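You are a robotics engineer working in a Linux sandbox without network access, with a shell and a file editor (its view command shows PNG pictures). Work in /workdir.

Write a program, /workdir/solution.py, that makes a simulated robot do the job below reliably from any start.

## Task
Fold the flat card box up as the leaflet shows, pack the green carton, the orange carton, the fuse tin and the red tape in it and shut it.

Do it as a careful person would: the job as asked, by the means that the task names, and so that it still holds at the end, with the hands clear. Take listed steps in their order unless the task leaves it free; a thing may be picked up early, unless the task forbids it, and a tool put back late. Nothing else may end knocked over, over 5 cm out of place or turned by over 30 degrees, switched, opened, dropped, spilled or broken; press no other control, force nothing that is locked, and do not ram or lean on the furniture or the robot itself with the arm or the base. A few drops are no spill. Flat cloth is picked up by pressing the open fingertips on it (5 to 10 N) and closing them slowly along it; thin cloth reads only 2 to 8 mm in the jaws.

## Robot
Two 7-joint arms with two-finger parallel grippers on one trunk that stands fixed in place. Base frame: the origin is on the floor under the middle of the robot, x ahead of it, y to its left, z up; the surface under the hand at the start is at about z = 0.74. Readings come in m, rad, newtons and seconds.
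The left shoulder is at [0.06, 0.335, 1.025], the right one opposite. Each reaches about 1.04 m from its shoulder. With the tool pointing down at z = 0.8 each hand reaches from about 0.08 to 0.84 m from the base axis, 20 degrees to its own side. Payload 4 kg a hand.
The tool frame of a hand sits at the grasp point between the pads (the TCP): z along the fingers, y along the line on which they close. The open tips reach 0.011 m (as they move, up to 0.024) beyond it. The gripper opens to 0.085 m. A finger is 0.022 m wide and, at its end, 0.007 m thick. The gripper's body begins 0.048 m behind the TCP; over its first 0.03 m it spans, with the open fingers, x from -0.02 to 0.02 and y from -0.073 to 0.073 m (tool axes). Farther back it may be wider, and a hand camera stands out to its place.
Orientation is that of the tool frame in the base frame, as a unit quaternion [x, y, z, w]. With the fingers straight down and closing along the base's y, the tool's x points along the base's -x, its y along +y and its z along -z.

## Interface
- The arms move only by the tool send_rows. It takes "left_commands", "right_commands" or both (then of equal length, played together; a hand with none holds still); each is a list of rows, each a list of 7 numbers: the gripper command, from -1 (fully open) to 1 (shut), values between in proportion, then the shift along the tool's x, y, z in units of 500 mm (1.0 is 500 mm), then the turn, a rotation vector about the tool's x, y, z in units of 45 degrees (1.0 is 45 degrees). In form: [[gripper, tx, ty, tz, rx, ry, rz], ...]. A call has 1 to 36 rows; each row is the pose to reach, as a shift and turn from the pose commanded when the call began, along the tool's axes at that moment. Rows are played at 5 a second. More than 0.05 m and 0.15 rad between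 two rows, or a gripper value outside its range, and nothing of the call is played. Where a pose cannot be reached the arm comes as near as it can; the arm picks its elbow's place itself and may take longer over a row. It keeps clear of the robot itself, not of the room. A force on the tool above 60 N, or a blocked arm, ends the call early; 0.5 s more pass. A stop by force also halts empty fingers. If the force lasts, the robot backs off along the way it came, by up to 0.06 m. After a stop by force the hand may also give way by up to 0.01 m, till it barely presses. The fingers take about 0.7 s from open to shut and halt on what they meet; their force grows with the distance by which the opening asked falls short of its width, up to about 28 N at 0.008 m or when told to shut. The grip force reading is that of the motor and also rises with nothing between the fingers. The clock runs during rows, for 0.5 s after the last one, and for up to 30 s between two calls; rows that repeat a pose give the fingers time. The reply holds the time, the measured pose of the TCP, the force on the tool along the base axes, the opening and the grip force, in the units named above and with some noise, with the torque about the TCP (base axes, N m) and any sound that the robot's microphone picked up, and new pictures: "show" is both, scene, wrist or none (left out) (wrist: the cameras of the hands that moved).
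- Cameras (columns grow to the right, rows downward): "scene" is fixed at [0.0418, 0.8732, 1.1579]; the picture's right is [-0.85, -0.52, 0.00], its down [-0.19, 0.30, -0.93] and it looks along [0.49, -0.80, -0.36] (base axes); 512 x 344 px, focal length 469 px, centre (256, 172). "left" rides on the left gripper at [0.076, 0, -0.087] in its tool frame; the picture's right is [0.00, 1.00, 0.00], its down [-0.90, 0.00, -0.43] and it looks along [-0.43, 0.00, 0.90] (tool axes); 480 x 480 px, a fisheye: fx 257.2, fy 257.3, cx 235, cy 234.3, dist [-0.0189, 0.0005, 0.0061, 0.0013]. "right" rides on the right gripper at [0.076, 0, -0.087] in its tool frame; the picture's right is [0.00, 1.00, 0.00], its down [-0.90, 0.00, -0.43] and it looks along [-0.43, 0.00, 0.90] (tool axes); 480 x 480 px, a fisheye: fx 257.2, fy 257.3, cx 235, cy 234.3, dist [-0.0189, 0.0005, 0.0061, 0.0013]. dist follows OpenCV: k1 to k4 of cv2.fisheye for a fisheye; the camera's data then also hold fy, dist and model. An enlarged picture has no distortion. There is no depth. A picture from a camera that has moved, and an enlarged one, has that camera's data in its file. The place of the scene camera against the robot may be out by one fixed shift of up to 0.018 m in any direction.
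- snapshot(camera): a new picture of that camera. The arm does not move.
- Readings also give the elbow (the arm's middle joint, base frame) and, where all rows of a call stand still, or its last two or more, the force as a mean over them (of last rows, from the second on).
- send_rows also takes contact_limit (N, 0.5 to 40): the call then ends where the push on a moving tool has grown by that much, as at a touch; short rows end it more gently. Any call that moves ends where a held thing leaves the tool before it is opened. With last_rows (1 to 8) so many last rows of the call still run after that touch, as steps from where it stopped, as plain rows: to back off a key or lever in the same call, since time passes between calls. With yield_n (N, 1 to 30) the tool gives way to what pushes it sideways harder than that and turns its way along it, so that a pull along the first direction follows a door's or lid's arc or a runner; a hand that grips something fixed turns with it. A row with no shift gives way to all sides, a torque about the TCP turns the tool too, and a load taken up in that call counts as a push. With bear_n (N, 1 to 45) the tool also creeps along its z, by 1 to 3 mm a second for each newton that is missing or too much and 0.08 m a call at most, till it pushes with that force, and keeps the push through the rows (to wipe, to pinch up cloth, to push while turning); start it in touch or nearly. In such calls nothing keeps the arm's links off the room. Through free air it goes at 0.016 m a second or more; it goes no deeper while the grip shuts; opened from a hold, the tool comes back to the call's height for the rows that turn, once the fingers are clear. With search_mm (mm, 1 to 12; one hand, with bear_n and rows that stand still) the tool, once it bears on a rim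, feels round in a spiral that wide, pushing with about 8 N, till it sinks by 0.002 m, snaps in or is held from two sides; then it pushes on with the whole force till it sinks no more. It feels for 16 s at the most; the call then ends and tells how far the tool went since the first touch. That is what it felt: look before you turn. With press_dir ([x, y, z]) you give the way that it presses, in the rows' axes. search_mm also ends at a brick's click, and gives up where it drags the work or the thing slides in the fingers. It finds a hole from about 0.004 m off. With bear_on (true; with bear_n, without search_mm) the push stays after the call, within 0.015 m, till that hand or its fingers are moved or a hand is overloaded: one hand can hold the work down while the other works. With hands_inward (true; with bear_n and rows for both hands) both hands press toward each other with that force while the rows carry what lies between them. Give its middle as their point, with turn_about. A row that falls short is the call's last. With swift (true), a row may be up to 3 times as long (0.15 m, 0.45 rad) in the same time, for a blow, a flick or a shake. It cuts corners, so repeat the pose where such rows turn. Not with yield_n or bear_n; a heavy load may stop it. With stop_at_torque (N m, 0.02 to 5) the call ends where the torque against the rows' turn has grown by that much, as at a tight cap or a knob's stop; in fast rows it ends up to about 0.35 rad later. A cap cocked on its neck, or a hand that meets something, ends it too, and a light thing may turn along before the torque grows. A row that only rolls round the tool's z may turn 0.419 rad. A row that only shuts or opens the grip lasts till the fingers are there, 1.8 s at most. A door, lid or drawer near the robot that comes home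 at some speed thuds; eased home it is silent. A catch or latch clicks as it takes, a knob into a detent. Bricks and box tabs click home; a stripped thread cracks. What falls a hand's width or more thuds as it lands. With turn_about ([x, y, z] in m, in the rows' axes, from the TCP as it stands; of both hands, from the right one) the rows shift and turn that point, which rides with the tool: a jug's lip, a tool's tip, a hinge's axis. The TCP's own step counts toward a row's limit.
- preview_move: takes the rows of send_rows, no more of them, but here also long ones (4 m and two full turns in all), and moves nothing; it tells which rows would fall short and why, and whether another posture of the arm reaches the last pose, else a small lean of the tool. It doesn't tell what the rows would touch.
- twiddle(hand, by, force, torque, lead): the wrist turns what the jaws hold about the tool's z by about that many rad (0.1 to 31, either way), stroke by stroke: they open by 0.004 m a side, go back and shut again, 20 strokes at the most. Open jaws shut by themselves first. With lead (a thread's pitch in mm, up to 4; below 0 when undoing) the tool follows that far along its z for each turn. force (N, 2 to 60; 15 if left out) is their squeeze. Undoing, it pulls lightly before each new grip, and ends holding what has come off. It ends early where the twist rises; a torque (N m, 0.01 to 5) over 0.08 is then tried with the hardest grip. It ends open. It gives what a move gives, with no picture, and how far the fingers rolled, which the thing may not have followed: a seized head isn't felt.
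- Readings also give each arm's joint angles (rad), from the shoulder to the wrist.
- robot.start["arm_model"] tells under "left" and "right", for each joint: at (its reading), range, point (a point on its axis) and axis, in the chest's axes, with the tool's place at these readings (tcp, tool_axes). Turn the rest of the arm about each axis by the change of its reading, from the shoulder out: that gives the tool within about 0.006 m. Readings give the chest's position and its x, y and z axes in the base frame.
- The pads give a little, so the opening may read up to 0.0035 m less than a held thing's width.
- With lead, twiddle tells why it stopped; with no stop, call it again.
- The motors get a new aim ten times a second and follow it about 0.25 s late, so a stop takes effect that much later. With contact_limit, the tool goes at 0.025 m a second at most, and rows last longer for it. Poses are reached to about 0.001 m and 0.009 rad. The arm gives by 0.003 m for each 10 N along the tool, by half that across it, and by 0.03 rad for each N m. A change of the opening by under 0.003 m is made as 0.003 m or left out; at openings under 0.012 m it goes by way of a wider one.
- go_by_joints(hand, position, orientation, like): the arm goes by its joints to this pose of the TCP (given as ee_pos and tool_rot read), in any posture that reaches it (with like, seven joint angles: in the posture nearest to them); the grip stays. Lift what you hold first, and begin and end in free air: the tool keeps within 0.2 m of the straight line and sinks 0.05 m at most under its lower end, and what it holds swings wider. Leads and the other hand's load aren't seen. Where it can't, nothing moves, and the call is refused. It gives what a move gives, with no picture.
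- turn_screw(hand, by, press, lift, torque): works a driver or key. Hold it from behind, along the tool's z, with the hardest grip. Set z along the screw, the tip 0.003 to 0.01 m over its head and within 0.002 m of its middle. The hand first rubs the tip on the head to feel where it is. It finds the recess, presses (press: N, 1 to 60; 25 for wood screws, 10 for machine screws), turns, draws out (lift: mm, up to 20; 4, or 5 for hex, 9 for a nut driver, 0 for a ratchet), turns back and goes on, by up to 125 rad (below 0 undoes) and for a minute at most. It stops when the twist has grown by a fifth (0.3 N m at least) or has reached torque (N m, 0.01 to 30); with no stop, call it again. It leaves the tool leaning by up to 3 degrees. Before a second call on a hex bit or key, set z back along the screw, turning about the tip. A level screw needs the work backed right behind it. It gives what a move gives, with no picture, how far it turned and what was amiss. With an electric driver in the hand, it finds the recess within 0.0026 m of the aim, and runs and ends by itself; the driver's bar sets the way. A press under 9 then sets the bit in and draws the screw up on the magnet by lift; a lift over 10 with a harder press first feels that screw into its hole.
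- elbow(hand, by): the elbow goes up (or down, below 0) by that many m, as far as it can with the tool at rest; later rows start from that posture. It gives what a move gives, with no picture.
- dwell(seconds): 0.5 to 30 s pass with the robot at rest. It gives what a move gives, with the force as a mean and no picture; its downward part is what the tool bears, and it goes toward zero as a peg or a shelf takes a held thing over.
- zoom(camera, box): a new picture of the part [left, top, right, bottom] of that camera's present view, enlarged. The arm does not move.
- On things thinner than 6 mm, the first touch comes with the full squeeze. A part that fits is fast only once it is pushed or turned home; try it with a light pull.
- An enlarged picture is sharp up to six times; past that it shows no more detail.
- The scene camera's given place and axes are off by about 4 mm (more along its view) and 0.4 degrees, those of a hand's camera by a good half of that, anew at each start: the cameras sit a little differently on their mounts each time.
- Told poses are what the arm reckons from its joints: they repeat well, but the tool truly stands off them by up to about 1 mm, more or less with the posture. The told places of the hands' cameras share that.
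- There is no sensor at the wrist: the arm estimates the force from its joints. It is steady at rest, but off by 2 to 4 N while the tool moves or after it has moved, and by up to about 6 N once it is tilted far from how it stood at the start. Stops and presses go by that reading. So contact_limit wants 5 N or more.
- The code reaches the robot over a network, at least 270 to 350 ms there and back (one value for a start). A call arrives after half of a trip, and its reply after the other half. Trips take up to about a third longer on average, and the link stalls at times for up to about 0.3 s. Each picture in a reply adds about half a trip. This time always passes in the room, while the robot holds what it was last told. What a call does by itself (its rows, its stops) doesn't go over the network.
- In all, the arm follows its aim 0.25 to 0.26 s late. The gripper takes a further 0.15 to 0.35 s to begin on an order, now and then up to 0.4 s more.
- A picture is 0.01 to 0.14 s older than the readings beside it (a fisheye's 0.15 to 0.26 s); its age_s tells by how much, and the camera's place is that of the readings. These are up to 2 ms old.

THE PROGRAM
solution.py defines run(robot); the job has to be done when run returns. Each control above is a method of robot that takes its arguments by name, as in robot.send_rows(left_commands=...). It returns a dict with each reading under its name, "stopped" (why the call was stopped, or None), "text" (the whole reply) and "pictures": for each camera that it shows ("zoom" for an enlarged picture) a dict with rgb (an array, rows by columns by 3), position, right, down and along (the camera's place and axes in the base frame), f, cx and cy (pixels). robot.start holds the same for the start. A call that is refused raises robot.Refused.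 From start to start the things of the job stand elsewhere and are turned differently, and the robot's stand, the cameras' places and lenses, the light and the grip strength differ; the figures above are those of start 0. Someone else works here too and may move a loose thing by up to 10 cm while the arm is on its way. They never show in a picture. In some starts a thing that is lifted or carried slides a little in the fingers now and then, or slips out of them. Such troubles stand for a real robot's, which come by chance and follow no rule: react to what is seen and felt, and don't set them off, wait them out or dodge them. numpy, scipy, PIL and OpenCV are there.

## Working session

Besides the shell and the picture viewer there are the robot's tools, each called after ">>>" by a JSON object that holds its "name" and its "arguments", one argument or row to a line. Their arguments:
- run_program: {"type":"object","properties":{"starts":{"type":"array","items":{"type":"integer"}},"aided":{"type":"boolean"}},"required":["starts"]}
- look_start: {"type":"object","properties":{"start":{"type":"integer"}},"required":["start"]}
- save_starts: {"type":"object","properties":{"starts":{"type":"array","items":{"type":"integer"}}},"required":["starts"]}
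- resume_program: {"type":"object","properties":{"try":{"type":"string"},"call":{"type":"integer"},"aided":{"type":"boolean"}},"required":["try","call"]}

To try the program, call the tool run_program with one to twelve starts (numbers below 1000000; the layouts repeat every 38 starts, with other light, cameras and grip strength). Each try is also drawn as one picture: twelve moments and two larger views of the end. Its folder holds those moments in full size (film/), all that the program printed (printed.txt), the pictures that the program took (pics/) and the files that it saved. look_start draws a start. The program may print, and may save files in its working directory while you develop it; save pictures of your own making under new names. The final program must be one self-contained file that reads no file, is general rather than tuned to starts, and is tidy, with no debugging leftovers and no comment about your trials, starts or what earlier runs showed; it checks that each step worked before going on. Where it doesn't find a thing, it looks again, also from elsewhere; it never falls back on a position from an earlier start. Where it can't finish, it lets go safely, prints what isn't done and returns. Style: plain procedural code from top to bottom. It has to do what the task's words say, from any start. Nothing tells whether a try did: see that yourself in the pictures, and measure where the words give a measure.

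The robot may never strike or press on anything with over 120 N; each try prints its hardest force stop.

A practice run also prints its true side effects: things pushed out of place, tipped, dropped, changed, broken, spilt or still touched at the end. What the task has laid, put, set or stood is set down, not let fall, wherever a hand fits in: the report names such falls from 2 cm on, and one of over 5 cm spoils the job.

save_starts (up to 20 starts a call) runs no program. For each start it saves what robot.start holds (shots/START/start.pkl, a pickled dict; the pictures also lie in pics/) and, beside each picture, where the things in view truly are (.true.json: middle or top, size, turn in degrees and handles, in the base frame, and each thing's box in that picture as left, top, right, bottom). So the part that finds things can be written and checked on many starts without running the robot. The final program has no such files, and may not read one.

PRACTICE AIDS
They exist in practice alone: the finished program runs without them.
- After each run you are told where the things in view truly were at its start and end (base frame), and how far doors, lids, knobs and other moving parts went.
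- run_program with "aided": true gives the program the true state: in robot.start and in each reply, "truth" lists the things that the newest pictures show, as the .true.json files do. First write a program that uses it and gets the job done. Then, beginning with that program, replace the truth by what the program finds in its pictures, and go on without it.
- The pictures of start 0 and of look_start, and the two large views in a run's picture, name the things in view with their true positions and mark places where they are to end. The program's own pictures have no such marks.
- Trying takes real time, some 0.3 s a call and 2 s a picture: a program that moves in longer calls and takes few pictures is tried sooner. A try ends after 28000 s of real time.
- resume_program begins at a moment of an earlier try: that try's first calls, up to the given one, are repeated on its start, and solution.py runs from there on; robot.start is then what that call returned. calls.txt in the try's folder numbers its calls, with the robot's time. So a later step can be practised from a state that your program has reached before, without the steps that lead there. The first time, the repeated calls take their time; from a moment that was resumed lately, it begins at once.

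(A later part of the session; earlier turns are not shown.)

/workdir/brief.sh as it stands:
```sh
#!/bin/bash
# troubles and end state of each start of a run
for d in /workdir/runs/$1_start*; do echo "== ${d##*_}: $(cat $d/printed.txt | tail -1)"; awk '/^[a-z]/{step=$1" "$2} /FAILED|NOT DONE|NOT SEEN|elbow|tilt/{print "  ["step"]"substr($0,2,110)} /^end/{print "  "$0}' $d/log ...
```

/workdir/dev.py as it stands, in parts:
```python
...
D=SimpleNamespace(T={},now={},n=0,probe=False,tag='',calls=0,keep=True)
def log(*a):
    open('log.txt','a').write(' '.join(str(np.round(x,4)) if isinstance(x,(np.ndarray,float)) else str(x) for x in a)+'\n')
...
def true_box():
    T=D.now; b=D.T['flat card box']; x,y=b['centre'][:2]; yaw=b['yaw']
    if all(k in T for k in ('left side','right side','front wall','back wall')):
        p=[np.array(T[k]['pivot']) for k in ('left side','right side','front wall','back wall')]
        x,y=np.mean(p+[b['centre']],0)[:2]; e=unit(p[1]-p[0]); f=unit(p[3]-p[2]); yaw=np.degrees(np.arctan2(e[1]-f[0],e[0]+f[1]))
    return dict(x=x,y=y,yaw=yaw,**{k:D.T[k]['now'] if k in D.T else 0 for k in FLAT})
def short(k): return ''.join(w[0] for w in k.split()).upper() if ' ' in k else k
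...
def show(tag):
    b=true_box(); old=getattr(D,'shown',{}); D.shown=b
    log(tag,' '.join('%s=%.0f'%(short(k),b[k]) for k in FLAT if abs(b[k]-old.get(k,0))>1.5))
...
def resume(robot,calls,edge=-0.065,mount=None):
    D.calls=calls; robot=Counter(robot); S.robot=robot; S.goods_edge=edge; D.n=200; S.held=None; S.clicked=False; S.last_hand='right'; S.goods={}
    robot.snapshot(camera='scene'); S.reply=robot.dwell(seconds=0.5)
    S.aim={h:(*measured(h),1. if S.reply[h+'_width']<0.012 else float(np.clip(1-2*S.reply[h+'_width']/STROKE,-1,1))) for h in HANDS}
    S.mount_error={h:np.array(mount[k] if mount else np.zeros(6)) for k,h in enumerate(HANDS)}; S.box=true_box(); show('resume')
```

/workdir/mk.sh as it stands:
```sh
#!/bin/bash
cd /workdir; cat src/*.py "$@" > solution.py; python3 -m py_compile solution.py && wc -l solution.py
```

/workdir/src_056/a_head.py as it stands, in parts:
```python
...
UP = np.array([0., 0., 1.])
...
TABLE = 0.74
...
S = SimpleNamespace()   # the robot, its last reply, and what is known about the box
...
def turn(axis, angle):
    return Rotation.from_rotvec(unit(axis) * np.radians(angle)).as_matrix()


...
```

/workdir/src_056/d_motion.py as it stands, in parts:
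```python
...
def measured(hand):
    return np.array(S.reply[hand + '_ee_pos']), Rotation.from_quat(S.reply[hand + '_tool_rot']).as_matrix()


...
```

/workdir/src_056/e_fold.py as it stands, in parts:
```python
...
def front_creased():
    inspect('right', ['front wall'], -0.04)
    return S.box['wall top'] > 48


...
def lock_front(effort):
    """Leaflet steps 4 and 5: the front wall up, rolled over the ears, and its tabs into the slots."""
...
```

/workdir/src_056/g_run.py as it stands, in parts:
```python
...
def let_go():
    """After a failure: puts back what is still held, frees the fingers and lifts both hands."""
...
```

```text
truly, at the end (base frame, m): flat card box middle [0.513, 0.04, 0.741], turned 1.0 degrees; flat card box inside top [0.513, 0.042, 0.743], turned 1.0 degrees; orange carton middle [0.555, 0.072, 0.755], turned -179.0 degrees; flat card box wall top middle [0.515, -0.039, 0.786], turned to 91.6 degrees (shut 90.0, open 0.0); flat card box front wall middle [0.515, -0.042, 0.764], turned to 89.3 degrees (shut 90.0, open 0.0); flat card box lid flap middle [0.515, -0.03, 0.769], turned to 86.8 degrees (shut 90.0, open 0.0); flat card box inner wall middle [0.515, -0.035, 0.764], turned to 87.5 degrees (shut 90.0, open 0.0); flat card box lid middle [0.513, 0.047, 0.787], turned to 92.7 degrees (shut 90.0, open 0.0); flat card box right lid wing middle [0.603, 0.046, 0.77], turned to 98.1 degrees (shut 90.0, open 0.0); flat card box left lid wing middle [0.423, 0.042, 0.77], turned to 97.6 degrees (shut 90.0, open 0.0); flat card box right side middle [0.61, 0.042, 0.764], turned to 89.3 degrees (shut 90.0, open 0.0); flat card box left side middle [0.416, 0.038, 0.764], turned to 89.3 degrees (shut 90.0, open 0.0); small goods board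 middle [0.419, -0.221, 0.745], turned 53.0 degrees; flat card box back wall middle [0.511, 0.123, 0.764], turned to 87.2 degrees (shut 90.0, open 0.0); flat card box right back ear middle [0.583, 0.12, 0.764], turned to 89.3 degrees (shut 90.0, open 0.0); flat card box left back ear middle [0.44, 0.117, 0.764], turned to 89.3 degrees (shut 90.0, open 0.0)
truly, parts that move: flat card box back wall turns from 90 (shut) to 0 (open) degrees: -0 at the start, -0.1 to 90.7 on the way, 87.2 at the end; flat card box left back ear turns from 90 (shut) to 0 (open) degrees: 0 at the start, -78.1 to 172 on the way, 89.3 at the end; flat card box left side turns from 90 (shut) to 0 (open) degrees: 0 at the start, 0 to 160.7 on the way, 89.3 at the end; flat card box right back ear turns from 90 (shut) to 0 (open) degrees: 0 at the start, -75.9 to 172 on the way, 89.3 at the end; flat card box lid turns from 90 (shut) to 0 (open) degrees: 0 at the start, -0.8 to 92.7 on the way, 92.7 at the end; flat card box right side turns from 90 (shut) to 0 (open) degrees: 0 at the start, 0 to 160.1 on the way, 89.3 at the end; flat card box front wall turns from 90 (shut) to 0 (open) degrees: -0 at the start, -0 to 90.6 on the way, 89.3 at the end; flat card box left lid wing turns from 90 (shut) to 0 (open) degrees: 0 at the start, 0 to 172 on the way, 97.6 at the end
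The box is folded, packed and shut.

start 46: the program ran to its end; ended at 956 s after 381 calls; force stops 0; side effects: none; picture: runs/056_start46/film.png
truly, at the start (base frame, m): flat card box middle [0.524, 0.063, 0.741], turned -93.0 degrees; green carton middle [0.407, -0.323, 0.765], turned -88.0 degrees; flat card box inside top [0.525, 0.063, 0.743], turned -93.0 degrees; orange carton middle [0.323, -0.325, 0.763], turned -88.0 degrees; fuse tin middle [0.403, -0.206, 0.761], turned -178.0 degrees; red tape middle [0.319, -0.208, 0.76], turned -178.0 degrees; flat card box front wall middle [0.419, 0.068, 0.741], turned to -0.0 degrees (shut 90.0, open 0.0); flat card box wall top middle [0.394, 0.069, 0.741], turned to -0.0 degrees (shut 90.0, open 0.0); small goods board middle [0.363, -0.262, 0.745], turned -178.0 degrees; flat card box inner wall middle [0.368, 0.07, 0.741], turned to 0.0 degrees (shut 90.0, open 0.0); flat card box left front ear middle [0.422, 0.187, 0.741], turned to -0.0 degrees (shut 90.0, open 0.0); flat card box left side middle [0.529, 0.182, 0.741], turned to 0.0 degrees (shut 90.0, open 0.0); flat card box right front ear middle [0.411, -0.051, 0.741], turned to -0.0 degrees (shut 90.0, open 0.0); flat card box right side middle [0.518, -0.056, 0.741], turned to 0.0 degrees (shut 90.0, open 0.0); flat card box back wall middle [0.628, 0.058, 0.741], turned to -0.0 degrees (shut 90.0, open 0.0); flat card box left back ear middle [0.633, 0.177, 0.741], turned to 0.0 degrees (shut 90.0, open 0.0)
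truly, at the end (base frame, m): flat card box middle [0.514, 0.029, 0.741], turned 1.0 degrees; flat card box inside top [0.514, 0.031, 0.743], turned 1.0 degrees; red tape middle [0.552, 0.003, 0.752], turned -87.0 degrees; flat card box wall top middle [0.516, -0.049, 0.786], turned to 93.1 degrees (shut 90.0, open 0.0); flat card box front wall middle [0.516, -0.053, 0.764], turned to 89.4 degrees (shut 90.0, open 0.0); flat card box lid flap middle [0.516, -0.041, 0.768], turned to 86.7 degrees (shut 90.0, open 0.0); flat card box inner wall middle [0.516, -0.046, 0.764], turned to 86.0 degrees (shut 90.0, open 0.0); flat card box lid middle [0.514, 0.036, 0.787], turned to 92.7 degrees (shut 90.0, open 0.0); flat card box left lid wing middle [0.425, 0.032, 0.769], turned to 97.9 degrees (shut 90.0, open 0.0); flat card box right lid wing middle [0.604, 0.035, 0.769], turned to 97.9 degrees (shut 90.0, open 0.0); flat card box left side middle [0.418, 0.027, 0.764], turned to 89.5 degrees (shut 90.0, open 0.0); flat card box right side middle [0.611, 0.031, 0.764], turned to 89.5 degrees (shut 90.0, open 0.0); flat card box back wall middle [0.513, 0.112, 0.764], turned to 87.2 degrees (shut 90.0, open 0.0); flat card box left back ear middle [0.442, 0.106, 0.764], turned to 89.4 degrees (shut 90.0, open 0.0); flat card box right back ear middle [0.584, 0.109, 0.764], turned to 89.4 degrees (shut 90.0, open 0.0); small goods board middle [0.363, -0.262, 0.745], turned -178.0 degrees
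truly, parts that move: flat card box front wall turns from 90 (shut) to 0 (open) degrees: -0 at the start, -0 to 90.7 on the way, 89.4 at the end; flat card box wall top turns from 90 (shut) to 0 (open) degrees: -0 at the start, -0 to 116.4 on the way, 93.1 at the end; flat card box inner wall turns from 90 (shut) to 0 (open) degrees: 0 at the start, 0 to 109.8 on the way, 86 at the end; flat card box left front ear turns from 90 (shut) to 0 (open) degrees: -0 at the start, -78.3 to 163.5 on the way, 89.6 at the end; flat card box left side turns from 90 (shut) to 0 (open) degrees: 0 at the start, 0 to 160.8 on the way, 89.5 at the end; flat card box right front ear turns from 90 (shut) to 0 (open) degrees: -0 at the start, -76.3 to 160.8 on the way, 89.6 at the end; flat card box right side turns from 90 (shut) to 0 (open) degrees: 0 at the start, 0 to 160.2 on the way, 89.5 at the end; flat card box back wall turns from 90 (shut) to 0 (open) degrees: -0 at the start, -0.4 to 90.8 on the way, 87.2 at the end
The box is folded, packed and shut.

start 47: the program ran to its end; ended at 934 s after 376 calls; force stops 0; side effects: none; picture: runs/056_start47/film.png
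truly, at the start (base frame, m): flat card box middle [0.423, 0.152, 0.741], turned -100.0 degrees; green carton middle [0.318, -0.225, 0.765], turned 128.0 degrees; flat card box inside top [0.424, 0.152, 0.743], turned -100.0 degrees; orange carton middle [0.385, -0.174, 0.763], turned 128.0 degrees; fuse tin middle [0.389, -0.318, 0.761], turned 38.0 degrees; red tape middle [0.456, -0.267, 0.76], turned 38.0 degrees; flat card box right side middle [0.403, 0.034, 0.741], turned to 0.0 degrees (shut 90.0, open 0.0); flat card box right front ear middle [0.297, 0.052, 0.741], turned to -0.0 degrees (shut 90.0, open 0.0); flat card box right back ear middle [0.505, 0.017, 0.741], turned to 0.0 degrees (shut 90.0, open 0.0); flat card box front wall middle [0.32, 0.169, 0.741], turned to -0.0 degrees (shut 90.0, open 0.0); flat card box wall top middle [0.294, 0.174, 0.741], turned to -0.0 degrees (shut 90.0, open 0.0); flat card box inner wall middle [0.269, 0.178, 0.741], turned to 0.0 degrees (shut 90.0, open 0.0); flat card box back wall middle [0.525, 0.135, 0.741], turned to -0.0 degrees (shut 90.0, open 0.0); small goods board middle [0.389, -0.249, 0.745], turned 38.0 degrees; flat card box left side middle [0.442, 0.269, 0.741], turned to 0.0 degrees (shut 90.0, open 0.0); flat card box right lid wing middle [0.608, 0.01, 0.741], turned to 0.0 degrees (shut 90.0, open 0.0)
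truly, at the end (base frame, m): flat card box middle [0.512, 0.027, 0.741], turned 1.0 degrees; flat card box inside top [0.512, 0.028, 0.743], turned 1.0 degrees; orange carton middle [0.554, 0.059, 0.755], turned -180.0 degrees; flat card box wall top middle [0.513, -0.052, 0.786], turned to 91.0 degrees (shut 90.0, open 0.0); flat card box front wall middle [0.513, -0.055, 0.764], turned to 89.3 degrees (shut 90.0, open 0.0); flat card box lid flap middle [0.513, -0.044, 0.769], turned to 86.8 degrees (shut 90.0, open 0.0); flat card box inner wall middle [0.513, -0.048, 0.764], turned to 88.1 degrees (shut 90.0, open 0.0); flat card box lid middle [0.512, 0.034, 0.787], turned to 92.6 degrees (shut 90.0, open 0.0); flat card box left lid wing middle [0.422, 0.03, 0.77], turned to 96.1 degrees (shut 90.0, open 0.0); flat card box right lid wing middle [0.602, 0.032, 0.77], turned to 98.7 degrees (shut 90.0, open 0.0); flat card box left side middle [0.415, 0.025, 0.764], turned to 89.3 degrees (shut 90.0, open 0.0); flat card box right side middle [0.609, 0.028, 0.764], turned to 89.3 degrees (shut 90.0, open 0.0); flat card box back wall middle [0.511, 0.109, 0.764], turned to 87.2 degrees (shut 90.0, open 0.0); flat card box left back ear middle [0.44, 0.104, 0.764], turned to 89.3 degrees (shut 90.0, open 0.0); flat card box right back ear middle [0.583, 0.106, 0.764], turned to 89.3 degrees (shut 90.0, open 0.0); small goods board middle [0.389, -0.249, 0.745], turned 38.0 degrees
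truly, parts that move: flat card box right side turns from 90 (shut) to 0 (open) degrees: 0 at the start, 0 to 160.3 on the way, 89.3 at the end; flat card box right front ear turns from 90 (shut) to 0 (open) degrees: -0 at the start, -76.6 to 162.8 on the way, 89.6 at the end; flat card box right back ear turns from 90 (shut) to 0 (open) degrees: 0 at the start, -76.6 to 172 on the way, 89.3 at the end; flat card box front wall turns from 90 (shut) to 0 (open) degrees: -0 at the start, -0 to 90.6 on the way, 89.3 at the end; flat card box wall top turns from 90 (shut) to 0 (open) degrees: -0 at the start, -0 to 115.1 on the way, 91 at the end; flat card box inner wall turns from 90 (shut) to 0 (open) degrees: 0 at the start, 0 to 107.7 on the way, 88.1 at the end; flat card box back wall turns from 90 (shut) to 0 (open) degrees: -0 at the start, -0.1 to 90.8 on the way, 87.2 at the end; flat card box left side turns from 90 (shut) to 0 (open) degrees: 0 at the start, 0 to 160.9 on the way, 89.3 at the end
The box is folded, packed and shut.

start 50: the program ran to its end; ended at 851 s after 353 calls; force stops 0; side effects: none; picture: runs/056_start50/film.png
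truly, at the start (base frame, m): flat card box middle [0.401, 0.157, 0.741], turned -83.0 degrees; green carton middle [0.337, -0.291, 0.765], turned -155.0 degrees; flat card box inside top [0.402, 0.157, 0.743], turned -83.0 degrees; orange carton middle [0.302, -0.215, 0.763], turned -155.0 degrees; fuse tin middle [0.443, -0.241, 0.761], turned 115.0 degrees; red tape middle [0.408, -0.165, 0.76], turned 115.0 degrees; flat card box right side middle [0.416, 0.039, 0.741], turned to 0.0 degrees (shut 90.0, open 0.0); flat card box right front ear middle [0.31, 0.025, 0.741], turned to -0.0 degrees (shut 90.0, open 0.0); small goods board middle [0.376, -0.226, 0.745], turned 115.0 degrees; flat card box front wall middle [0.297, 0.144, 0.741], turned to -0.0 degrees (shut 90.0, open 0.0); flat card box right back ear middle [0.518, 0.052, 0.741], turned to 0.0 degrees (shut 90.0, open 0.0); flat card box wall top middle [0.272, 0.14, 0.741], turned to -0.0 degrees (shut 90.0, open 0.0); flat card box inner wall middle [0.246, 0.137, 0.741], turned to 0.0 degrees (shut 90.0, open 0.0); flat card box back wall middle [0.504, 0.17, 0.741], turned to -0.0 degrees (shut 90.0, open 0.0); flat card box left side middle [0.386, 0.275, 0.741], turned to 0.0 degrees (shut 90.0, open 0.0); flat card box right lid wing middle [0.619, 0.074, 0.741], turned to 0.0 degrees (shut 90.0, open 0.0)
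truly, at the end (base frame, m): flat card box middle [0.512, 0.028, 0.741], turned 2.0 degrees; flat card box inside top [0.512, 0.03, 0.743], turned 2.0 degrees; orange carton middle [0.554, 0.062, 0.755], turned -178.0 degrees; flat card box wall top middle [0.514, -0.05, 0.786], turned to 93.0 degrees (shut 90.0, open 0.0); flat card box front wall middle [0.514, -0.054, 0.764], turned to 89.4 degrees (shut 90.0, open 0.0); flat card box lid flap middle [0.514, -0.042, 0.768], turned to 86.7 degrees (shut 90.0, open 0.0); flat card box inner wall middle [0.514, -0.047, 0.764], turned to 86.1 degrees (shut 90.0, open 0.0); flat card box lid middle [0.512, 0.035, 0.786], turned to 92.8 degrees (shut 90.0, open 0.0); flat card box right lid wing middle [0.601, 0.035, 0.769], turned to 98.0 degrees (shut 90.0, open 0.0); flat card box left lid wing middle [0.422, 0.03, 0.769], turned to 96.8 degrees (shut 90.0, open 0.0); flat card box right side middle [0.609, 0.031, 0.764], turned to 89.5 degrees (shut 90.0, open 0.0); flat card box left side middle [0.415, 0.025, 0.764], turned to 89.5 degrees (shut 90.0, open 0.0); flat card box back wall middle [0.51, 0.111, 0.764], turned to 87.2 degrees (shut 90.0, open 0.0); small goods board middle [0.376, -0.226, 0.745], turned 115.0 degrees; flat card box right back ear middle [0.581, 0.109, 0.764], turned to 89.4 degrees (shut 90.0, open 0.0); flat card box left back ear middle [0.438, 0.104, 0.764], turned to 89.4 degrees (shut 90.0, open 0.0)
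truly, parts that move: flat card box right side turns from 90 (shut) to 0 (open) degrees: 0 at the start, 0 to 160.2 on the way, 89.5 at the end; flat card box right front ear turns from 90 (shut) to 0 (open) degrees: -0 at the start, -76.1 to 161.9 on the way, 89.6 at the end; flat card box front wall turns from 90 (shut) to 0 (open) degrees: -0 at the start, -0 to 90.6 on the way, 89.4 at the end; flat card box right back ear turns from 90 (shut) to 0 (open) degrees: 0 at the start, -76.1 to 172 on the way, 89.4 at the end; flat card box wall top turns from 90 (shut) to 0 (open) degrees: -0 at the start, -0 to 117.6 on the way, 93 at the end; flat card box inner wall turns from 90 (shut) to 0 (open) degrees: 0 at the start, 0 to 109.5 on the way, 86.1 at the end; flat card box back wall turns from 90 (shut) to 0 (open) degrees: -0 at the start, -0.2 to 90.8 on the way, 87.2 at the end; flat card box left side turns from 90 (shut) to 0 (open) degrees: 0 at the start, 0 to 160.9 on the way, 89.5 at the end
The box is folded, packed and shut.

start 52: the program ran to its end; ended at 615 s after 254 calls; force stops 0; side effects: none; picture: runs/056_start52/film.png
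truly, at the start (base frame, m): flat card box middle [0.478, 0.076, 0.741], turned -63.0 degrees; green carton middle [0.517, -0.314, 0.765], turned -72.0 degrees; flat card box inside top [0.479, 0.077, 0.743], turned -63.0 degrees; orange carton middle [0.438, -0.341, 0.763], turned -72.0 degrees; fuse tin middle [0.481, -0.203, 0.761], turned -162.0 degrees; red tape middle [0.401, -0.23, 0.76], turned -162.0 degrees; flat card box back wall middle [0.571, 0.123, 0.741], turned to -0.0 degrees (shut 90.0, open 0.0); flat card box right back ear middle [0.624, 0.016, 0.741], turned to 0.0 degrees (shut 90.0, open 0.0); flat card box right side middle [0.531, -0.03, 0.741], turned to 0.0 degrees (shut 90.0, open 0.0); small goods board middle [0.458, -0.269, 0.745], turned -162.0 degrees; flat card box left back ear middle [0.517, 0.229, 0.741], turned to 0.0 degrees (shut 90.0, open 0.0); flat card box left side middle [0.424, 0.183, 0.741], turned to 0.0 degrees (shut 90.0, open 0.0); flat card box lid middle [0.66, 0.167, 0.741], turned to 0.0 degrees (shut 90.0, open 0.0); flat card box front wall middle [0.384, 0.03, 0.741], turned to -0.0 degrees (shut 90.0, open 0.0); flat card box right lid wing middle [0.711, 0.071, 0.741], turned to 0.0 degrees (shut 90.0, open 0.0); flat card box left lid wing middle [0.613, 0.266, 0.741], turned to 0.0 degrees (shut 90.0, open 0.0)
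truly, at the end (base frame, m): flat card box middle [0.509, 0.095, 0.742], turned 2.0 degrees; green carton middle [0.517, -0.314, 0.765], turned -72.0 degrees; flat card box inside top [0.509, 0.096, 0.743], turned 2.0 degrees; orange carton middle [0.438, -0.341, 0.763], turned -72.0 degrees; fuse tin middle [0.481, -0.203, 0.761], turned -162.0 degrees; red tape middle [0.401, -0.23, 0.76], turned -162.0 degrees; flat card box right back ear middle [0.578, 0.176, 0.764], turned to 86.2 degrees (shut 90.0, open 0.0); flat card box left back ear middle [0.436, 0.173, 0.764], turned to 85.1 degrees (shut 90.0, open 0.0); flat card box inner wall middle [0.512, 0.006, 0.79], turned to 76.9 degrees (shut 90.0, open 0.0); flat card box left side middle [0.413, 0.092, 0.764], turned to 90.3 degrees (shut 90.0, open 0.0); flat card box right side middle [0.606, 0.097, 0.764], turned to 90.3 degrees (shut 90.0, open 0.0); flat card box back wall middle [0.506, 0.199, 0.742], turned to -0.0 degrees (shut 90.0, open 0.0); flat card box wall top middle [0.512, -0.015, 0.78], turned to 35.6 degrees (shut 90.0, open 0.0); flat card box left front ear middle [0.444, 0.013, 0.764], turned to 87.5 degrees (shut 90.0, open 0.0); flat card box right front ear middle [0.579, 0.017, 0.764], turned to 87.5 degrees (shut 90.0, open 0.0); flat card box front wall middle [0.512, -0.001, 0.759], turned to 51.5 degrees (shut 90.0, open 0.0)
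truly, parts that move: flat card box back wall turns from 90 (shut) to 0 (open) degrees: -0 at the start, -0.1 to 2.1 on the way, -0 at the end; flat card box right back ear turns from 90 (shut) to 0 (open) degrees: 0 at the start, -77.3 to 164.3 on the way, 86.2 at the end; flat card box right side turns from 90 (shut) to 0 (open) degrees: 0 at the start, 0 to 160.5 on the way, 90.3 at the end; flat card box left back ear turns from 90 (shut) to 0 (open) degrees: 0 at the start, -78.9 to 163 on the way, 85.1 at the end; flat card box left side turns from 90 (shut) to 0 (open) degrees: 0 at the start, 0 to 160.9 on the way, 90.3 at the end; flat card box lid turns from 90 (shut) to 0 (open) degrees: 0 at the start, 0 to 0 on the way, -0 at the end; flat card box front wall turns from 90 (shut) to 0 (open) degrees: -0 at the start, -0 to 90.6 on the way, 51.5 at the end; flat card box right lid wing turns from 90 (shut) to 0 (open) degrees: 0 at the start, 0 to 0 on the way, 0 at the end
Not done: folding the box, packing the goods, shutting the lid (lock front failed: the inner wall did not go down).
```

```bash
cd /workdir && ./brief.sh 056
```

```text
== start13: The box is folded, packed and shut.
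  end FW=89 WT=92 IW=87 BW=87 lid=93 LF=87 LS=90 LFE=90 LBE=89 LLW=97 RS=90 RFE=90 RBE=89 RLW=97
== start17: The box is folded, packed and shut.
  [lock_front call] FAILED the inner wall did not go down call 146
  [lock_front call] NOT DONE call 151
  end FW=89 WT=93 IW=86 BW=87 lid=92 LF=87 LS=90 LFE=90 LBE=89 LLW=98 RS=90 RFE=90 RBE=89 RLW=98
== start30: The box is folded, packed and shut.
  [lock_front call] FAILED the inner wall did not go down call 146
  [lock_front call] NOT DONE call 151
  end FW=89 WT=93 IW=86 BW=87 lid=92 LF=87 LS=90 LFE=90 LBE=89 LLW=98 RS=90 RFE=90 RBE=89 RLW=98
== start41: The box is folded, packed and shut.
  end FW=89 WT=92 IW=87 BW=87 lid=93 LF=87 LS=89 LFE=90 LBE=89 LLW=97 RS=89 RFE=90 RBE=89 RLW=98
== start42: The box is folded, packed and shut.
  [lock_front call] FAILED the inner wall did not go down call 144
  [lock_front call] NOT DONE call 149
  end FW=89 WT=94 IW=86 BW=87 lid=92 LF=87 LS=90 LFE=90 LBE=89 LLW=97 RS=90 RFE=90 RBE=89 RLW=98
== start45: The box is folded, packed and shut.
  [lock_front call] FAILED the inner wall did not go down call 143
  [lock_front call] NOT DONE call 148
  end FW=89 WT=92 IW=88 BW=87 lid=93 LF=87 LS=89 LFE=90 LBE=89 LLW=98 RS=89 RFE=90 RBE=89 RLW=98
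== start46: The box is folded, packed and shut.
  [lock_front call] FAILED the inner wall did not go down call 145
  [lock_front call] NOT DONE call 150
  end FW=89 WT=93 IW=86 BW=87 lid=93 LF=87 LS=90 LFE=90 LBE=89 LLW=98 RS=90 RFE=90 RBE=89 RLW=98
== start47: The box is folded, packed and shut.
  [fold_wing right] NOT DONE call 223
  end FW=89 WT=91 IW=88 BW=87 lid=93 LF=87 LS=89 LFE=90 LBE=89 LLW=96 RS=89 RFE=90 RBE=89 RLW=99
== start50: The box is folded, packed and shut.
  end FW=89 WT=93 IW=86 BW=87 lid=93 LF=87 LS=90 LFE=90 LBE=89 LLW=97 RS=90 RFE=90 RBE=89 RLW=98
== start52: Not done: folding the box, packing the goods, shutting the lid (lock front failed: the inner wall did not go down).
  [fold_side right] NOT DONE call 69
  [lock_front call] FAILED the inner wall did not go down call 164
  [lock_front call] NOT DONE call 169
  [lock_front call] FAILED the fingers met the wall from above call 173
  [lock_front call] NOT DONE call 178
  [lock_front call] FAILED the inner wall did not go down call 195
  [lock_front call] NOT DONE call 200
  [lock_front call] NOT DONE call 226
  [lock_front call] NOT DONE call 252
  [lock_front call] FAILED lock front failed: the inner wall did not go down call 252
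  end FW=52 WT=36 IW=77 LS=90 LFE=88 LBE=85 RS=90 RFE=88 RBE=86
```

```bash
cd /workdir; for d in runs/040_* runs/056_*; do echo -n "${d#runs/} "; awk '/^lock_front/{f=1; print prev; next} f&&/look/{n++; if(n<=2)print $3,$4,$5,$6,$7,$8} f&&/FAILED/&&n<2{print "JAM"} {prev=$4" "$5" "$6" "$7}' $d/log.txt | tr '\n' '|'; echo; done; sed -n '/^lock_front/,$p' runs/056_start52/log.txt | cut -c1-130
```

```text
040_start1 e(0.4,0.7,0.3) FW5/1 WT55/61 IW4/3|0.65/0.65 e(0.6,-0.5,0.4) (0.509,0.088,1)   |0.95 e(0.7,0.6,0.2) FW89/89 WT94/94 IW86/85 |
040_start10 e(-0.4,0.6,-0.3) FW5/1 WT56/57 IW4/9|0.59/0.58 e(0.6,-2.3,-0.2) (0.510,0.087,1)   |0.90 e(-0.4,-1.0,-0.0) FW91/90 WT93/80 IW85/99 |
040_start2 e(0.5,1.2,-0.1) FW5/1 WT55/60 IW4/3|0.70 e(0.4,-0.3,0.1) (0.513,0.129,1)   |0.93 e(0.7,0.2,0.1) FW89/89 WT94/90 IW86/89 |
040_start22 e(-0.0,0.7,0.0) FW5/1 WT56/61 IW4/4|0.71 e(-0.3,-0.7,0.1) (0.514,0.146,0)   |0.88 e(0.1,-0.0,0.2) FW90/89 WT93/94 IW85/86 |
040_start5 e(2.0,0.4,0.5) FW5/1 WT55/60 IW4/4|0.71 e(0.7,-2.5,0.6) (0.513,0.117,1)   |0.92 e(2.3,-1.1,0.6) FW91/89 WT93/91 IW85/88 |
040_start6 e(0.0,1.1,0.6) FW5/1 WT56/60 IW4/4|0.73 e(-0.7,-0.4,0.6) (0.514,0.150,0)   |0.93 e(0.3,-0.3,0.7) FW91/89 WT93/92 IW85/88 |
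056_start13 e(0.6,-0.2,-0.1) FW5/1 WT56/60 IW4/6|0.80 e(1.6,-0.8,-0.1) (0.511,0.144,0)   |0.88 e(0.7,-1.8,-0.2) FW91/89 WT93/93 IW85/86 |
056_start17 e(-0.3,0.5,-0.2) FW5/1 WT56/61 IW4/1|0.72 e(-0.5,-1.4,-0.2) (0.514,0.092,-1)   |JAM|0.82 e(-0.3,0.1,-0.0) FW54/52 WT62/62 IW32/34 |
056_start30 e(1.0,0.3,-0.1) FW5/1 WT57/61 IW4/3|0.78 e(1.6,-0.6,-0.1) (0.513,0.115,1)   |JAM|0.84 e(1.3,-1.3,0.0) FW54/51 WT62/62 IW32/34 |
056_start41 e(0.3,1.2,0.1) FW5/1 WT56/59 IW4/6|0.74 e(-0.5,0.1,0.2) (0.516,0.120,0)   |0.93 e(0.5,0.6,0.3) FW90/89 WT94/93 IW86/86 |
056_start42 e(-0.8,0.2,-0.1) FW5/1 WT57/61 IW4/1|0.65/0.65 e(-0.4,-1.8,-0.0) (0.516,0.094,-1)   |JAM|0.80 e(-1.0,-0.4,-0.4) FW54/52 WT62/62 IW32/34 |
056_start45 e(-0.1,-1.5,-0.2) FW5/0 WT55/58 IW4/4|0.64/0.64 e(0.2,-2.7,-0.1) (0.515,0.134,0)   |JAM|0.91 e(-0.5,-2.1,-0.3) FW5/42 WT53/59 IW4/4 |
056_start46 e(-1.4,2.5,0.1) FW5/0 WT57/59 IW4/6|0.54/0.54 e(-0.7,-1.3,0.5) (0.512,0.091,0)   |JAM|0.79 e(-1.2,1.2,0.0) FW55/51 WT62/60 IW33/34 |
056_start47 e(-0.0,-0.6,-0.3) FW5/1 WT56/59 IW4/6|0.67/0.67 e(0.9,-1.6,-0.2) (0.512,0.113,0)   |0.93 e(-0.1,-1.1,-0.2) FW90/89 WT93/91 IW86/88 |
056_start50 e(-1.2,-0.3,0.1) FW5/1 WT57/59 IW4/4|0.70 e(-0.6,-2.0,0.2) (0.512,0.120,0)   |0.91 e(-0.5,-1.8,0.1) FW91/89 WT93/94 IW85/85 |
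056_start52 e(0.6,1.3,0.1) FW5/1 WT55/61 IW4/3|0.78 e(1.4,-0.3,0.1) (0.511,0.089,1)   |JAM|0.84 e(0.5,-0.5,-0.2) FW90/47 WT94/49 IW86/43 |
lock_front call 147
  look23 l 0.78 e(1.4,-0.3,0.1) (0.511,0.089,1) 
  FAILED the inner wall did not go down call 164
  look24 r 0.84 e(0.5,-0.5,-0.2)  FW90/47 WT94/49 IW86/43
  NOT DONE call 169
  look25 r 0.76 e(0.8,-0.8,-0.1) (0.509,0.091,2) 
  FAILED the fingers met the wall from above call 173
  look26 r 0.84 e(0.7,-0.5,0.1)  FW3/36 WT35/62 IW3/43
  NOT DONE call 178
  look27 l 0.80 e(1.4,-0.7,0.1) (0.508,0.098,2) 
  FAILED the inner wall did not go down call 195
  look28 r 0.84 e(0.6,-0.2,0.1)  FW3/49 WT35/23 IW3/77
  NOT DONE call 200
  look29 l 0.81 e(1.5,-0.6,0.1) (0.507,0.096,1) 
  look30 r 0.87 e(0.2,-1.3,0.0)  FW49/52 WT69/36 IW40/77
  NOT DONE call 226
  look31 l 0.93 e(1.2,-1.1,-0.0) (0.508,0.096,2) 
  look32 r 0.87 e(0.6,-0.7,-0.1)  FW49/52 WT70/36 IW40/77
  NOT DONE call 252
  FAILED lock front failed: the inner wall did not go down call 252
end FW=52 WT=36 IW=77 LS=90 LFE=88 LBE=85 RS=90 RFE=88 RBE=86
```

```bash
cd /workdir && for r in 041_start10 042_start10 043_start10 044_start10 051_start17 052_start17; do echo "== $r"; grep -h "^   \.\(up\|d[3-6]\|tilt\)" runs/$r/log.txt | sed 's/ [LR][FB]*[ES]=[-0-9]*//g' | cut -c1-110 | head -8; done; sed -n 140,152p runs/056_start52/calls.txt | tr '\n' ';'; grep "^cal" runs/056_start52/log.txt
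```

```text
== 041_start10
   .up F[-1 -3  5] w84.8 tip[  1 -46  63] FW=86 WT=61
   .d4 F[-6 -5 20] w48.5 tip[  0 -65  31] FW=80 WT=70 IW=13
   .d5 F[-5 -4 20] w50.2 tip[  0 -72  17] FW=73 WT=90 IW=20
   .d6 F[-1 -1  9] w50.2 tip[  0 -72  17] 
   .tilt0 F[0 2 5] w50.2 tip[  0 -76  17] FW=64 WT=92
   .tilt-6 F[0 3 5] w48.5 tip[  0 -78  16] FW=66 WT=73 IW=44
   .tilt-14 F[0 2 4] w45.2 tip[  0 -80  15] FW=69 WT=49 IW=73
   .up F[-2 -4  0] w85.1 tip[  1 -46  60] FW=85 IW=43
== 042_start10
   .up F[ 0 -5 -1] w85.1 tip[  1 -48  59] FW=84
   .d4 F[0 0 5] w33.7 tip[  1 -67  26] FW=90 WT=98 IW=30
   .d5 F[ 1 -1  2] w30.0 tip[  1 -72   9] IW=57
   .d6 F[ 0 -2  3] w25.1 tip[  0 -74  12] WT=82 IW=80
   .tilt0 F[ 2 -2 -2] w9.2 tip[  0 -79  13] WT=72 IW=109
   .tilt-6 F[-1  0  0] w11.2 tip[  0 -80  13] WT=77 IW=104
   .tilt-14 F[-2 -1  4] w15.5 tip[  0 -83  14] WT=79 IW=101
== 043_start10
   .up F[ 0 -5  4] w84.8 tip[  2 -47  63] FW=84 WT=62
   .d4 F[0 0 6] w33.7 tip[  0 -65  28] FW=89 WT=98 IW=28
   .d5 F[0 2 6] w30.0 tip[ -1 -70   8] IW=60
   .d6 F[-3 -5  1] w14.9 tip[ -1 -76  11] FW=91 WT=71 IW=109
   .tilt0 F[ 0  4 -4] w9.6 tip[ -1 -76  12] 
   .tilt-6 F[ 1  4 -3] w11.2 tip[ -1 -77  13] 
   .tilt-14 F[ 0  2 -2] w15.5 tip[ -1 -80  13] 
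== 044_start10
   .up F[-2 -6  5] w84.8 tip[  2 -46  63] FW=85 WT=62
   .d4 F[0 0 4] w34.0 tip[  1 -65  30] FW=88 WT=98 IW=25
   .d5 F[-1  2  6] w30.4 tip[  0 -70   7] IW=60
   .d6 F[-1 -6 -1] w12.9 tip[  0 -78   9] FW=91 WT=73 IW=107
   .tilt0 F[ 0  4 -7] w9.2 tip[  0 -77  10] 
   .tilt-6 F[-1  2 -3] w11.2 tip[  0 -78  12] 
   .tilt-14 F[ 0  1 -2] w15.5 tip[  0 -81  12] 
== 051_start17
   .upe(-1.2,-3.1,-0.7) F[-1 -3  5] w84.8 tip[  2 -46  63] FW=84 WT=67
   .d4e(-1.2,-3.1,-0.7) F[-6 -7 27] w37.2 tip[  1 -68  40] FW=91 WT=97 IW=10
   .d5e(-1.2,-2.9,-0.5) F[ 1  6 13] w34.4 tip[  2 -66  15] IW=57
   .d6e(-1.2,-2.7,-0.5) F[3 8 5] w34.4 tip[  1 -68  15] FW=89 IW=61
   .tilt0e(-1.2,-2.1,-0.7) F[2 2 2] w34.4 tip[ -1 -69  20] IW=56
   .tilt-6e(-1.2,-1.9,-0.5) F[ 3 12 10] w34.4 tip[ -1 -71  19] IW=60
   .tilt-14e(-1.2,-1.5,-0.7) F[ 1 15 13] w33.6 tip[ -1 -72  21] 
== 052_start17
   .upe(-1.2,-3.2,-0.6) F[-3 -4  6] w84.8 tip[  1 -46  63] FW=85 WT=66
   .d3e(-1.2,-3.2,-0.6) F[-2 -4  7] w44.4 tip[  0 -63  44] FW=91 WT=79 IW=6
   .d4e(-1.2,-3.2,-0.6) F[-1  0 17] w39.2 tip[  1 -61  33] WT=97 IW=22
   .d5e(-1.2,-3.2,-0.6) F[ 2  8 16] w34.8 tip[  1 -63  17] IW=54
   .d6e(-1.4,-3.0,-0.4) F[2 7 3] w34.8 tip[  0 -68  14] IW=60
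   .tilt0e(-1.4,-2.6,-0.6) F[ 0 10  2] w34.8 tip[ -1 -70  17] 
   .tilt-6e(-1.4,-1.2,-0.4) F[ 1 12  7] w34.8 tip[ -1 -72  18] 
   .tilt-14e(-1.4,-1.0,-0.4) F[ 3 13 11] w34.8 tip[ -1 -72  19] 
140 333.4 s send_rows;141 336.0 s send_rows;142 338.8 s send_rows;143 341.4 s send_rows;144 343.0 s send_rows;145 344.4 s send_rows;146 348.7 s send_rows;147 349.0 s snapshot;148 352.9 s send_rows;149 353.2 s snapshot;150 355.1 s send_rows;151 357.5 s send_rows;152 359.1 s send_rows;cal True e(0.3,-0.1,-0.0) [0.5, -3.1, 5.4, 0.0, 0.2, 0.1] [1.5, -0.1, 2.1, -0.1, 0.1, 0.1]
```

```bash
cd /workdir && cat > x2.py <<'E'
def probe(tag):
    if not D.probe: return
    r=S.robot.snapshot(camera='scene'); h='right'
    if D.pics and tag in D.pics: D.ims.append(S.robot.snapshot(camera='right')['pictures']['right']['rgb'])
    p,R=measured(h); t=true_box(); q=(p+R[:,2]*0.022-(t['x'],t['y'],TABLE))@turn(UP,t['yaw'])*1e3
    a=(S.aim[h][0]+S.aim[h][1][:,2]*0.022-(t['x'],t['y'],TABLE))@turn(UP,t['yaw'])*1e3
    log('   .%s F%s w%.1f/%.1f g%.0f tip%s/%s'%(tag,np.round(S.reply[h+'_ft_force']).astype(int),S.reply[h+'_width']*1e3,(1-S.aim[h][2])*42.5,S.reply[h+'_finger_force'],np.round(q[1:]).astype(int),np.round(a[1:]).astype(int)),' '.join('%s=%.0f'%(short(k),t[k]) for k in D.names))
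def run(robot):
    resume(robot,127,-0.12,[[2.1, -2.6, 3.0, -0.0, -0.1, -0.0],[0.1, -1.6, 1.7, 0.1, 0.2, 0.1]]); D.probe=True; D.ims=[]
    S.box.update({'left front ear':86,'right front ear':86}); front_creased(); S.box['y']+=ERR
    globals()['box_stayed']=lambda h:True
    try:
        lock_front(0); show('end')
    except Failed as e: let_go()
    if D.ims: cv2.imwrite('wrist.png',np.hstack([cv2.resize(i[150:400,90:390,::-1],None,fx=1.5,fy=1.5) for i in D.ims]))
E
cat > e.py <<'E'
ERR=0.0005
D.pics=('d3','d4','d5'); D.names=['front wall','wall top','inner wall','left side','right side','left front ear','right front ear']
E
./mk.sh dev.py e.py x2.py
```

```text
1454 solution.py
```

>>> {"name": "resume_program", "arguments": {
  "try": "045_start17",
  "call": 127,
  "aided": true
}}

```text
start 17: the program ran to its end; ended at 367 s after 36 calls; force stops 0; side effects: none; picture: runs/057_start17/film.png
truly, at the start (base frame, m): flat card box middle [0.372, 0.089, 0.741], turned 11.0 degrees; green carton middle [0.42, -0.358, 0.765], turned -93.0 degrees; flat card box inside top [0.371, 0.091, 0.743], turned 11.0 degrees; orange carton middle [0.336, -0.355, 0.763], turned -93.0 degrees; fuse tin middle [0.425, -0.242, 0.761], turned 177.0 degrees; red tape middle [0.341, -0.238, 0.76], turned 177.0 degrees; flat card box front wall middle [0.391, -0.013, 0.741], turned to -0.0 degrees (shut 90.0, open 0.0); flat card box wall top middle [0.396, -0.039, 0.741], turned to -0.0 degrees (shut 90.0, open 0.0); flat card box inner wall middle [0.401, -0.064, 0.741], turned to 0.0 degrees (shut 90.0, open 0.0); flat card box left front ear middle [0.275, -0.038, 0.741], turned to -0.0 degrees (shut 90.0, open 0.0); flat card box left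 side middle [0.255, 0.067, 0.741], turned to 0.0 degrees (shut 90.0, open 0.0); flat card box right front ear middle [0.509, 0.007, 0.741], turned to -0.0 degrees (shut 90.0, open 0.0); flat card box right side middle [0.489, 0.111, 0.741], turned to 0.0 degrees (shut 90.0, open 0.0); small goods board middle [0.381, -0.295, 0.745], turned 177.0 degrees; flat card box back wall middle [0.352, 0.191, 0.741], turned to -0.0 degrees (shut 90.0, open 0.0); flat card box left back ear middle [0.235, 0.168, 0.741], turned to 0.0 degrees (shut 90.0, open 0.0)
truly, at the end (base frame, m): flat card box middle [0.514, 0.092, 0.742], turned -1.0 degrees; green carton middle [0.42, -0.358, 0.765], turned -93.0 degrees; flat card box inside top [0.514, 0.093, 0.743], turned -1.0 degrees; orange carton middle [0.336, -0.355, 0.763], turned -93.0 degrees; fuse tin middle [0.425, -0.242, 0.761], turned 177.0 degrees; red tape middle [0.341, -0.238, 0.76], turned 177.0 degrees; flat card box inner wall middle [0.513, 0.004, 0.795], turned to 34.2 degrees (shut 90.0, open 0.0); flat card box wall top middle [0.512, -0.016, 0.78], turned to 61.5 degrees (shut 90.0, open 0.0); flat card box front wall middle [0.512, -0.004, 0.759], turned to 52.0 degrees (shut 90.0, open 0.0); flat card box left back ear middle [0.445, 0.173, 0.764], turned to 85.9 degrees (shut 90.0, open 0.0); flat card box right back ear middle [0.587, 0.171, 0.764], turned to 84.9 degrees (shut 90.0, open 0.0); flat card box right front ear middle [0.58, 0.011, 0.764], turned to 87.7 degrees (shut 90.0, open 0.0); flat card box left front ear middle [0.445, 0.014, 0.764], turned to 88.0 degrees (shut 90.0, open 0.0); flat card box left side middle [0.418, 0.093, 0.764], turned to 90.9 degrees (shut 90.0, open 0.0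); flat card box right side middle [0.61, 0.09, 0.764], turned to 90.5 degrees (shut 90.0, open 0.0); flat card box back wall middle [0.516, 0.196, 0.742], turned to 0.0 degrees (shut 90.0, open 0.0)
truly, parts that move: flat card box front wall turns from 90 (shut) to 0 (open) degrees: -0 at the start, -0 to 90.7 on the way, 52 at the end; flat card box wall top turns from 90 (shut) to 0 (open) degrees: -0 at the start, -0 to 97.7 on the way, 61.5 at the end; flat card box inner wall turns from 90 (shut) to 0 (open) degrees: 0 at the start, 0 to 60.9 on the way, 34.2 at the end; flat card box left front ear turns from 90 (shut) to 0 (open) degrees: -0 at the start, -0 to 96.3 on the way, 88 at the end; flat card box left side turns from 90 (shut) to 0 (open) degrees: 0 at the start, 0 to 90.9 on the way, 90.9 at the end; flat card box right front ear turns from 90 (shut) to 0 (open) degrees: -0 at the start, -0 to 96.2 on the way, 87.7 at the end; flat card box right side turns from 90 (shut) to 0 (open) degrees: 0 at the start, 0 to 90.8 on the way, 90.5 at the end; flat card box back wall turns from 90 (shut) to 0 (open) degrees: -0 at the start, -0 to -0 on the way, 0 at the end
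```

```bash
cd /workdir && cat runs/057_start17/log.txt; cp runs/057_start17/wrist.png m.png
```

```text
resume WT=61 IW=3 LS=83 LFE=87 LBE=86 RS=83 RFE=84 RBE=85
  look201 r 0.86 e(-0.0,0.3,-0.1)  FW5/0 WT57/61 IW4/3
   .up F[-1 -5  7] w84.8/85.0 g0 tip[-48  65]/[-46  61] FW=86 WT=66 IW=2 LS=83 RS=83 LFE=95 RFE=95
   .d3 F[0 0 5] w46.0/44.9 g1 tip[-62  45]/[-62  42] FW=89 WT=83 IW=5 LS=88 RS=88 LFE=96 RFE=96
   .d4 F[-3  0 13] w41.2/37.6 g2 tip[-63  31]/[-65  22] FW=91 WT=98 IW=24 LS=91 RS=91 LFE=92 RFE=92
   .d5 F[ 1  6 12] w34.8/30.0 g2 tip[-68  16]/[-73   8] FW=90 WT=98 IW=57 LS=91 RS=91 LFE=90 RFE=90
   .d6 F[3 7 4] w34.8/0.0 g13 tip[-71  16]/[-74  14] FW=89 WT=97 IW=61 LS=91 RS=91 LFE=90 RFE=90
   .tilt0 F[ 0 11  4] w34.8/0.0 g13 tip[-73  19]/[-79  16] FW=89 WT=97 IW=60 LS=91 RS=91 LFE=90 RFE=90
   .tilt-6 F[ 2 11  5] w34.8/0.0 g14 tip[-73  20]/[-80  16] FW=89 WT=97 IW=61 LS=91 RS=91 LFE=90 RFE=90
   .tilt-14 F[ 2 14 10] w34.8/0.0 g13 tip[-72  21]/[-82  14] FW=89 WT=97 IW=61 LS=91 RS=91 LFE=90 RFE=90
  FAILED the inner wall did not go down call 160
```

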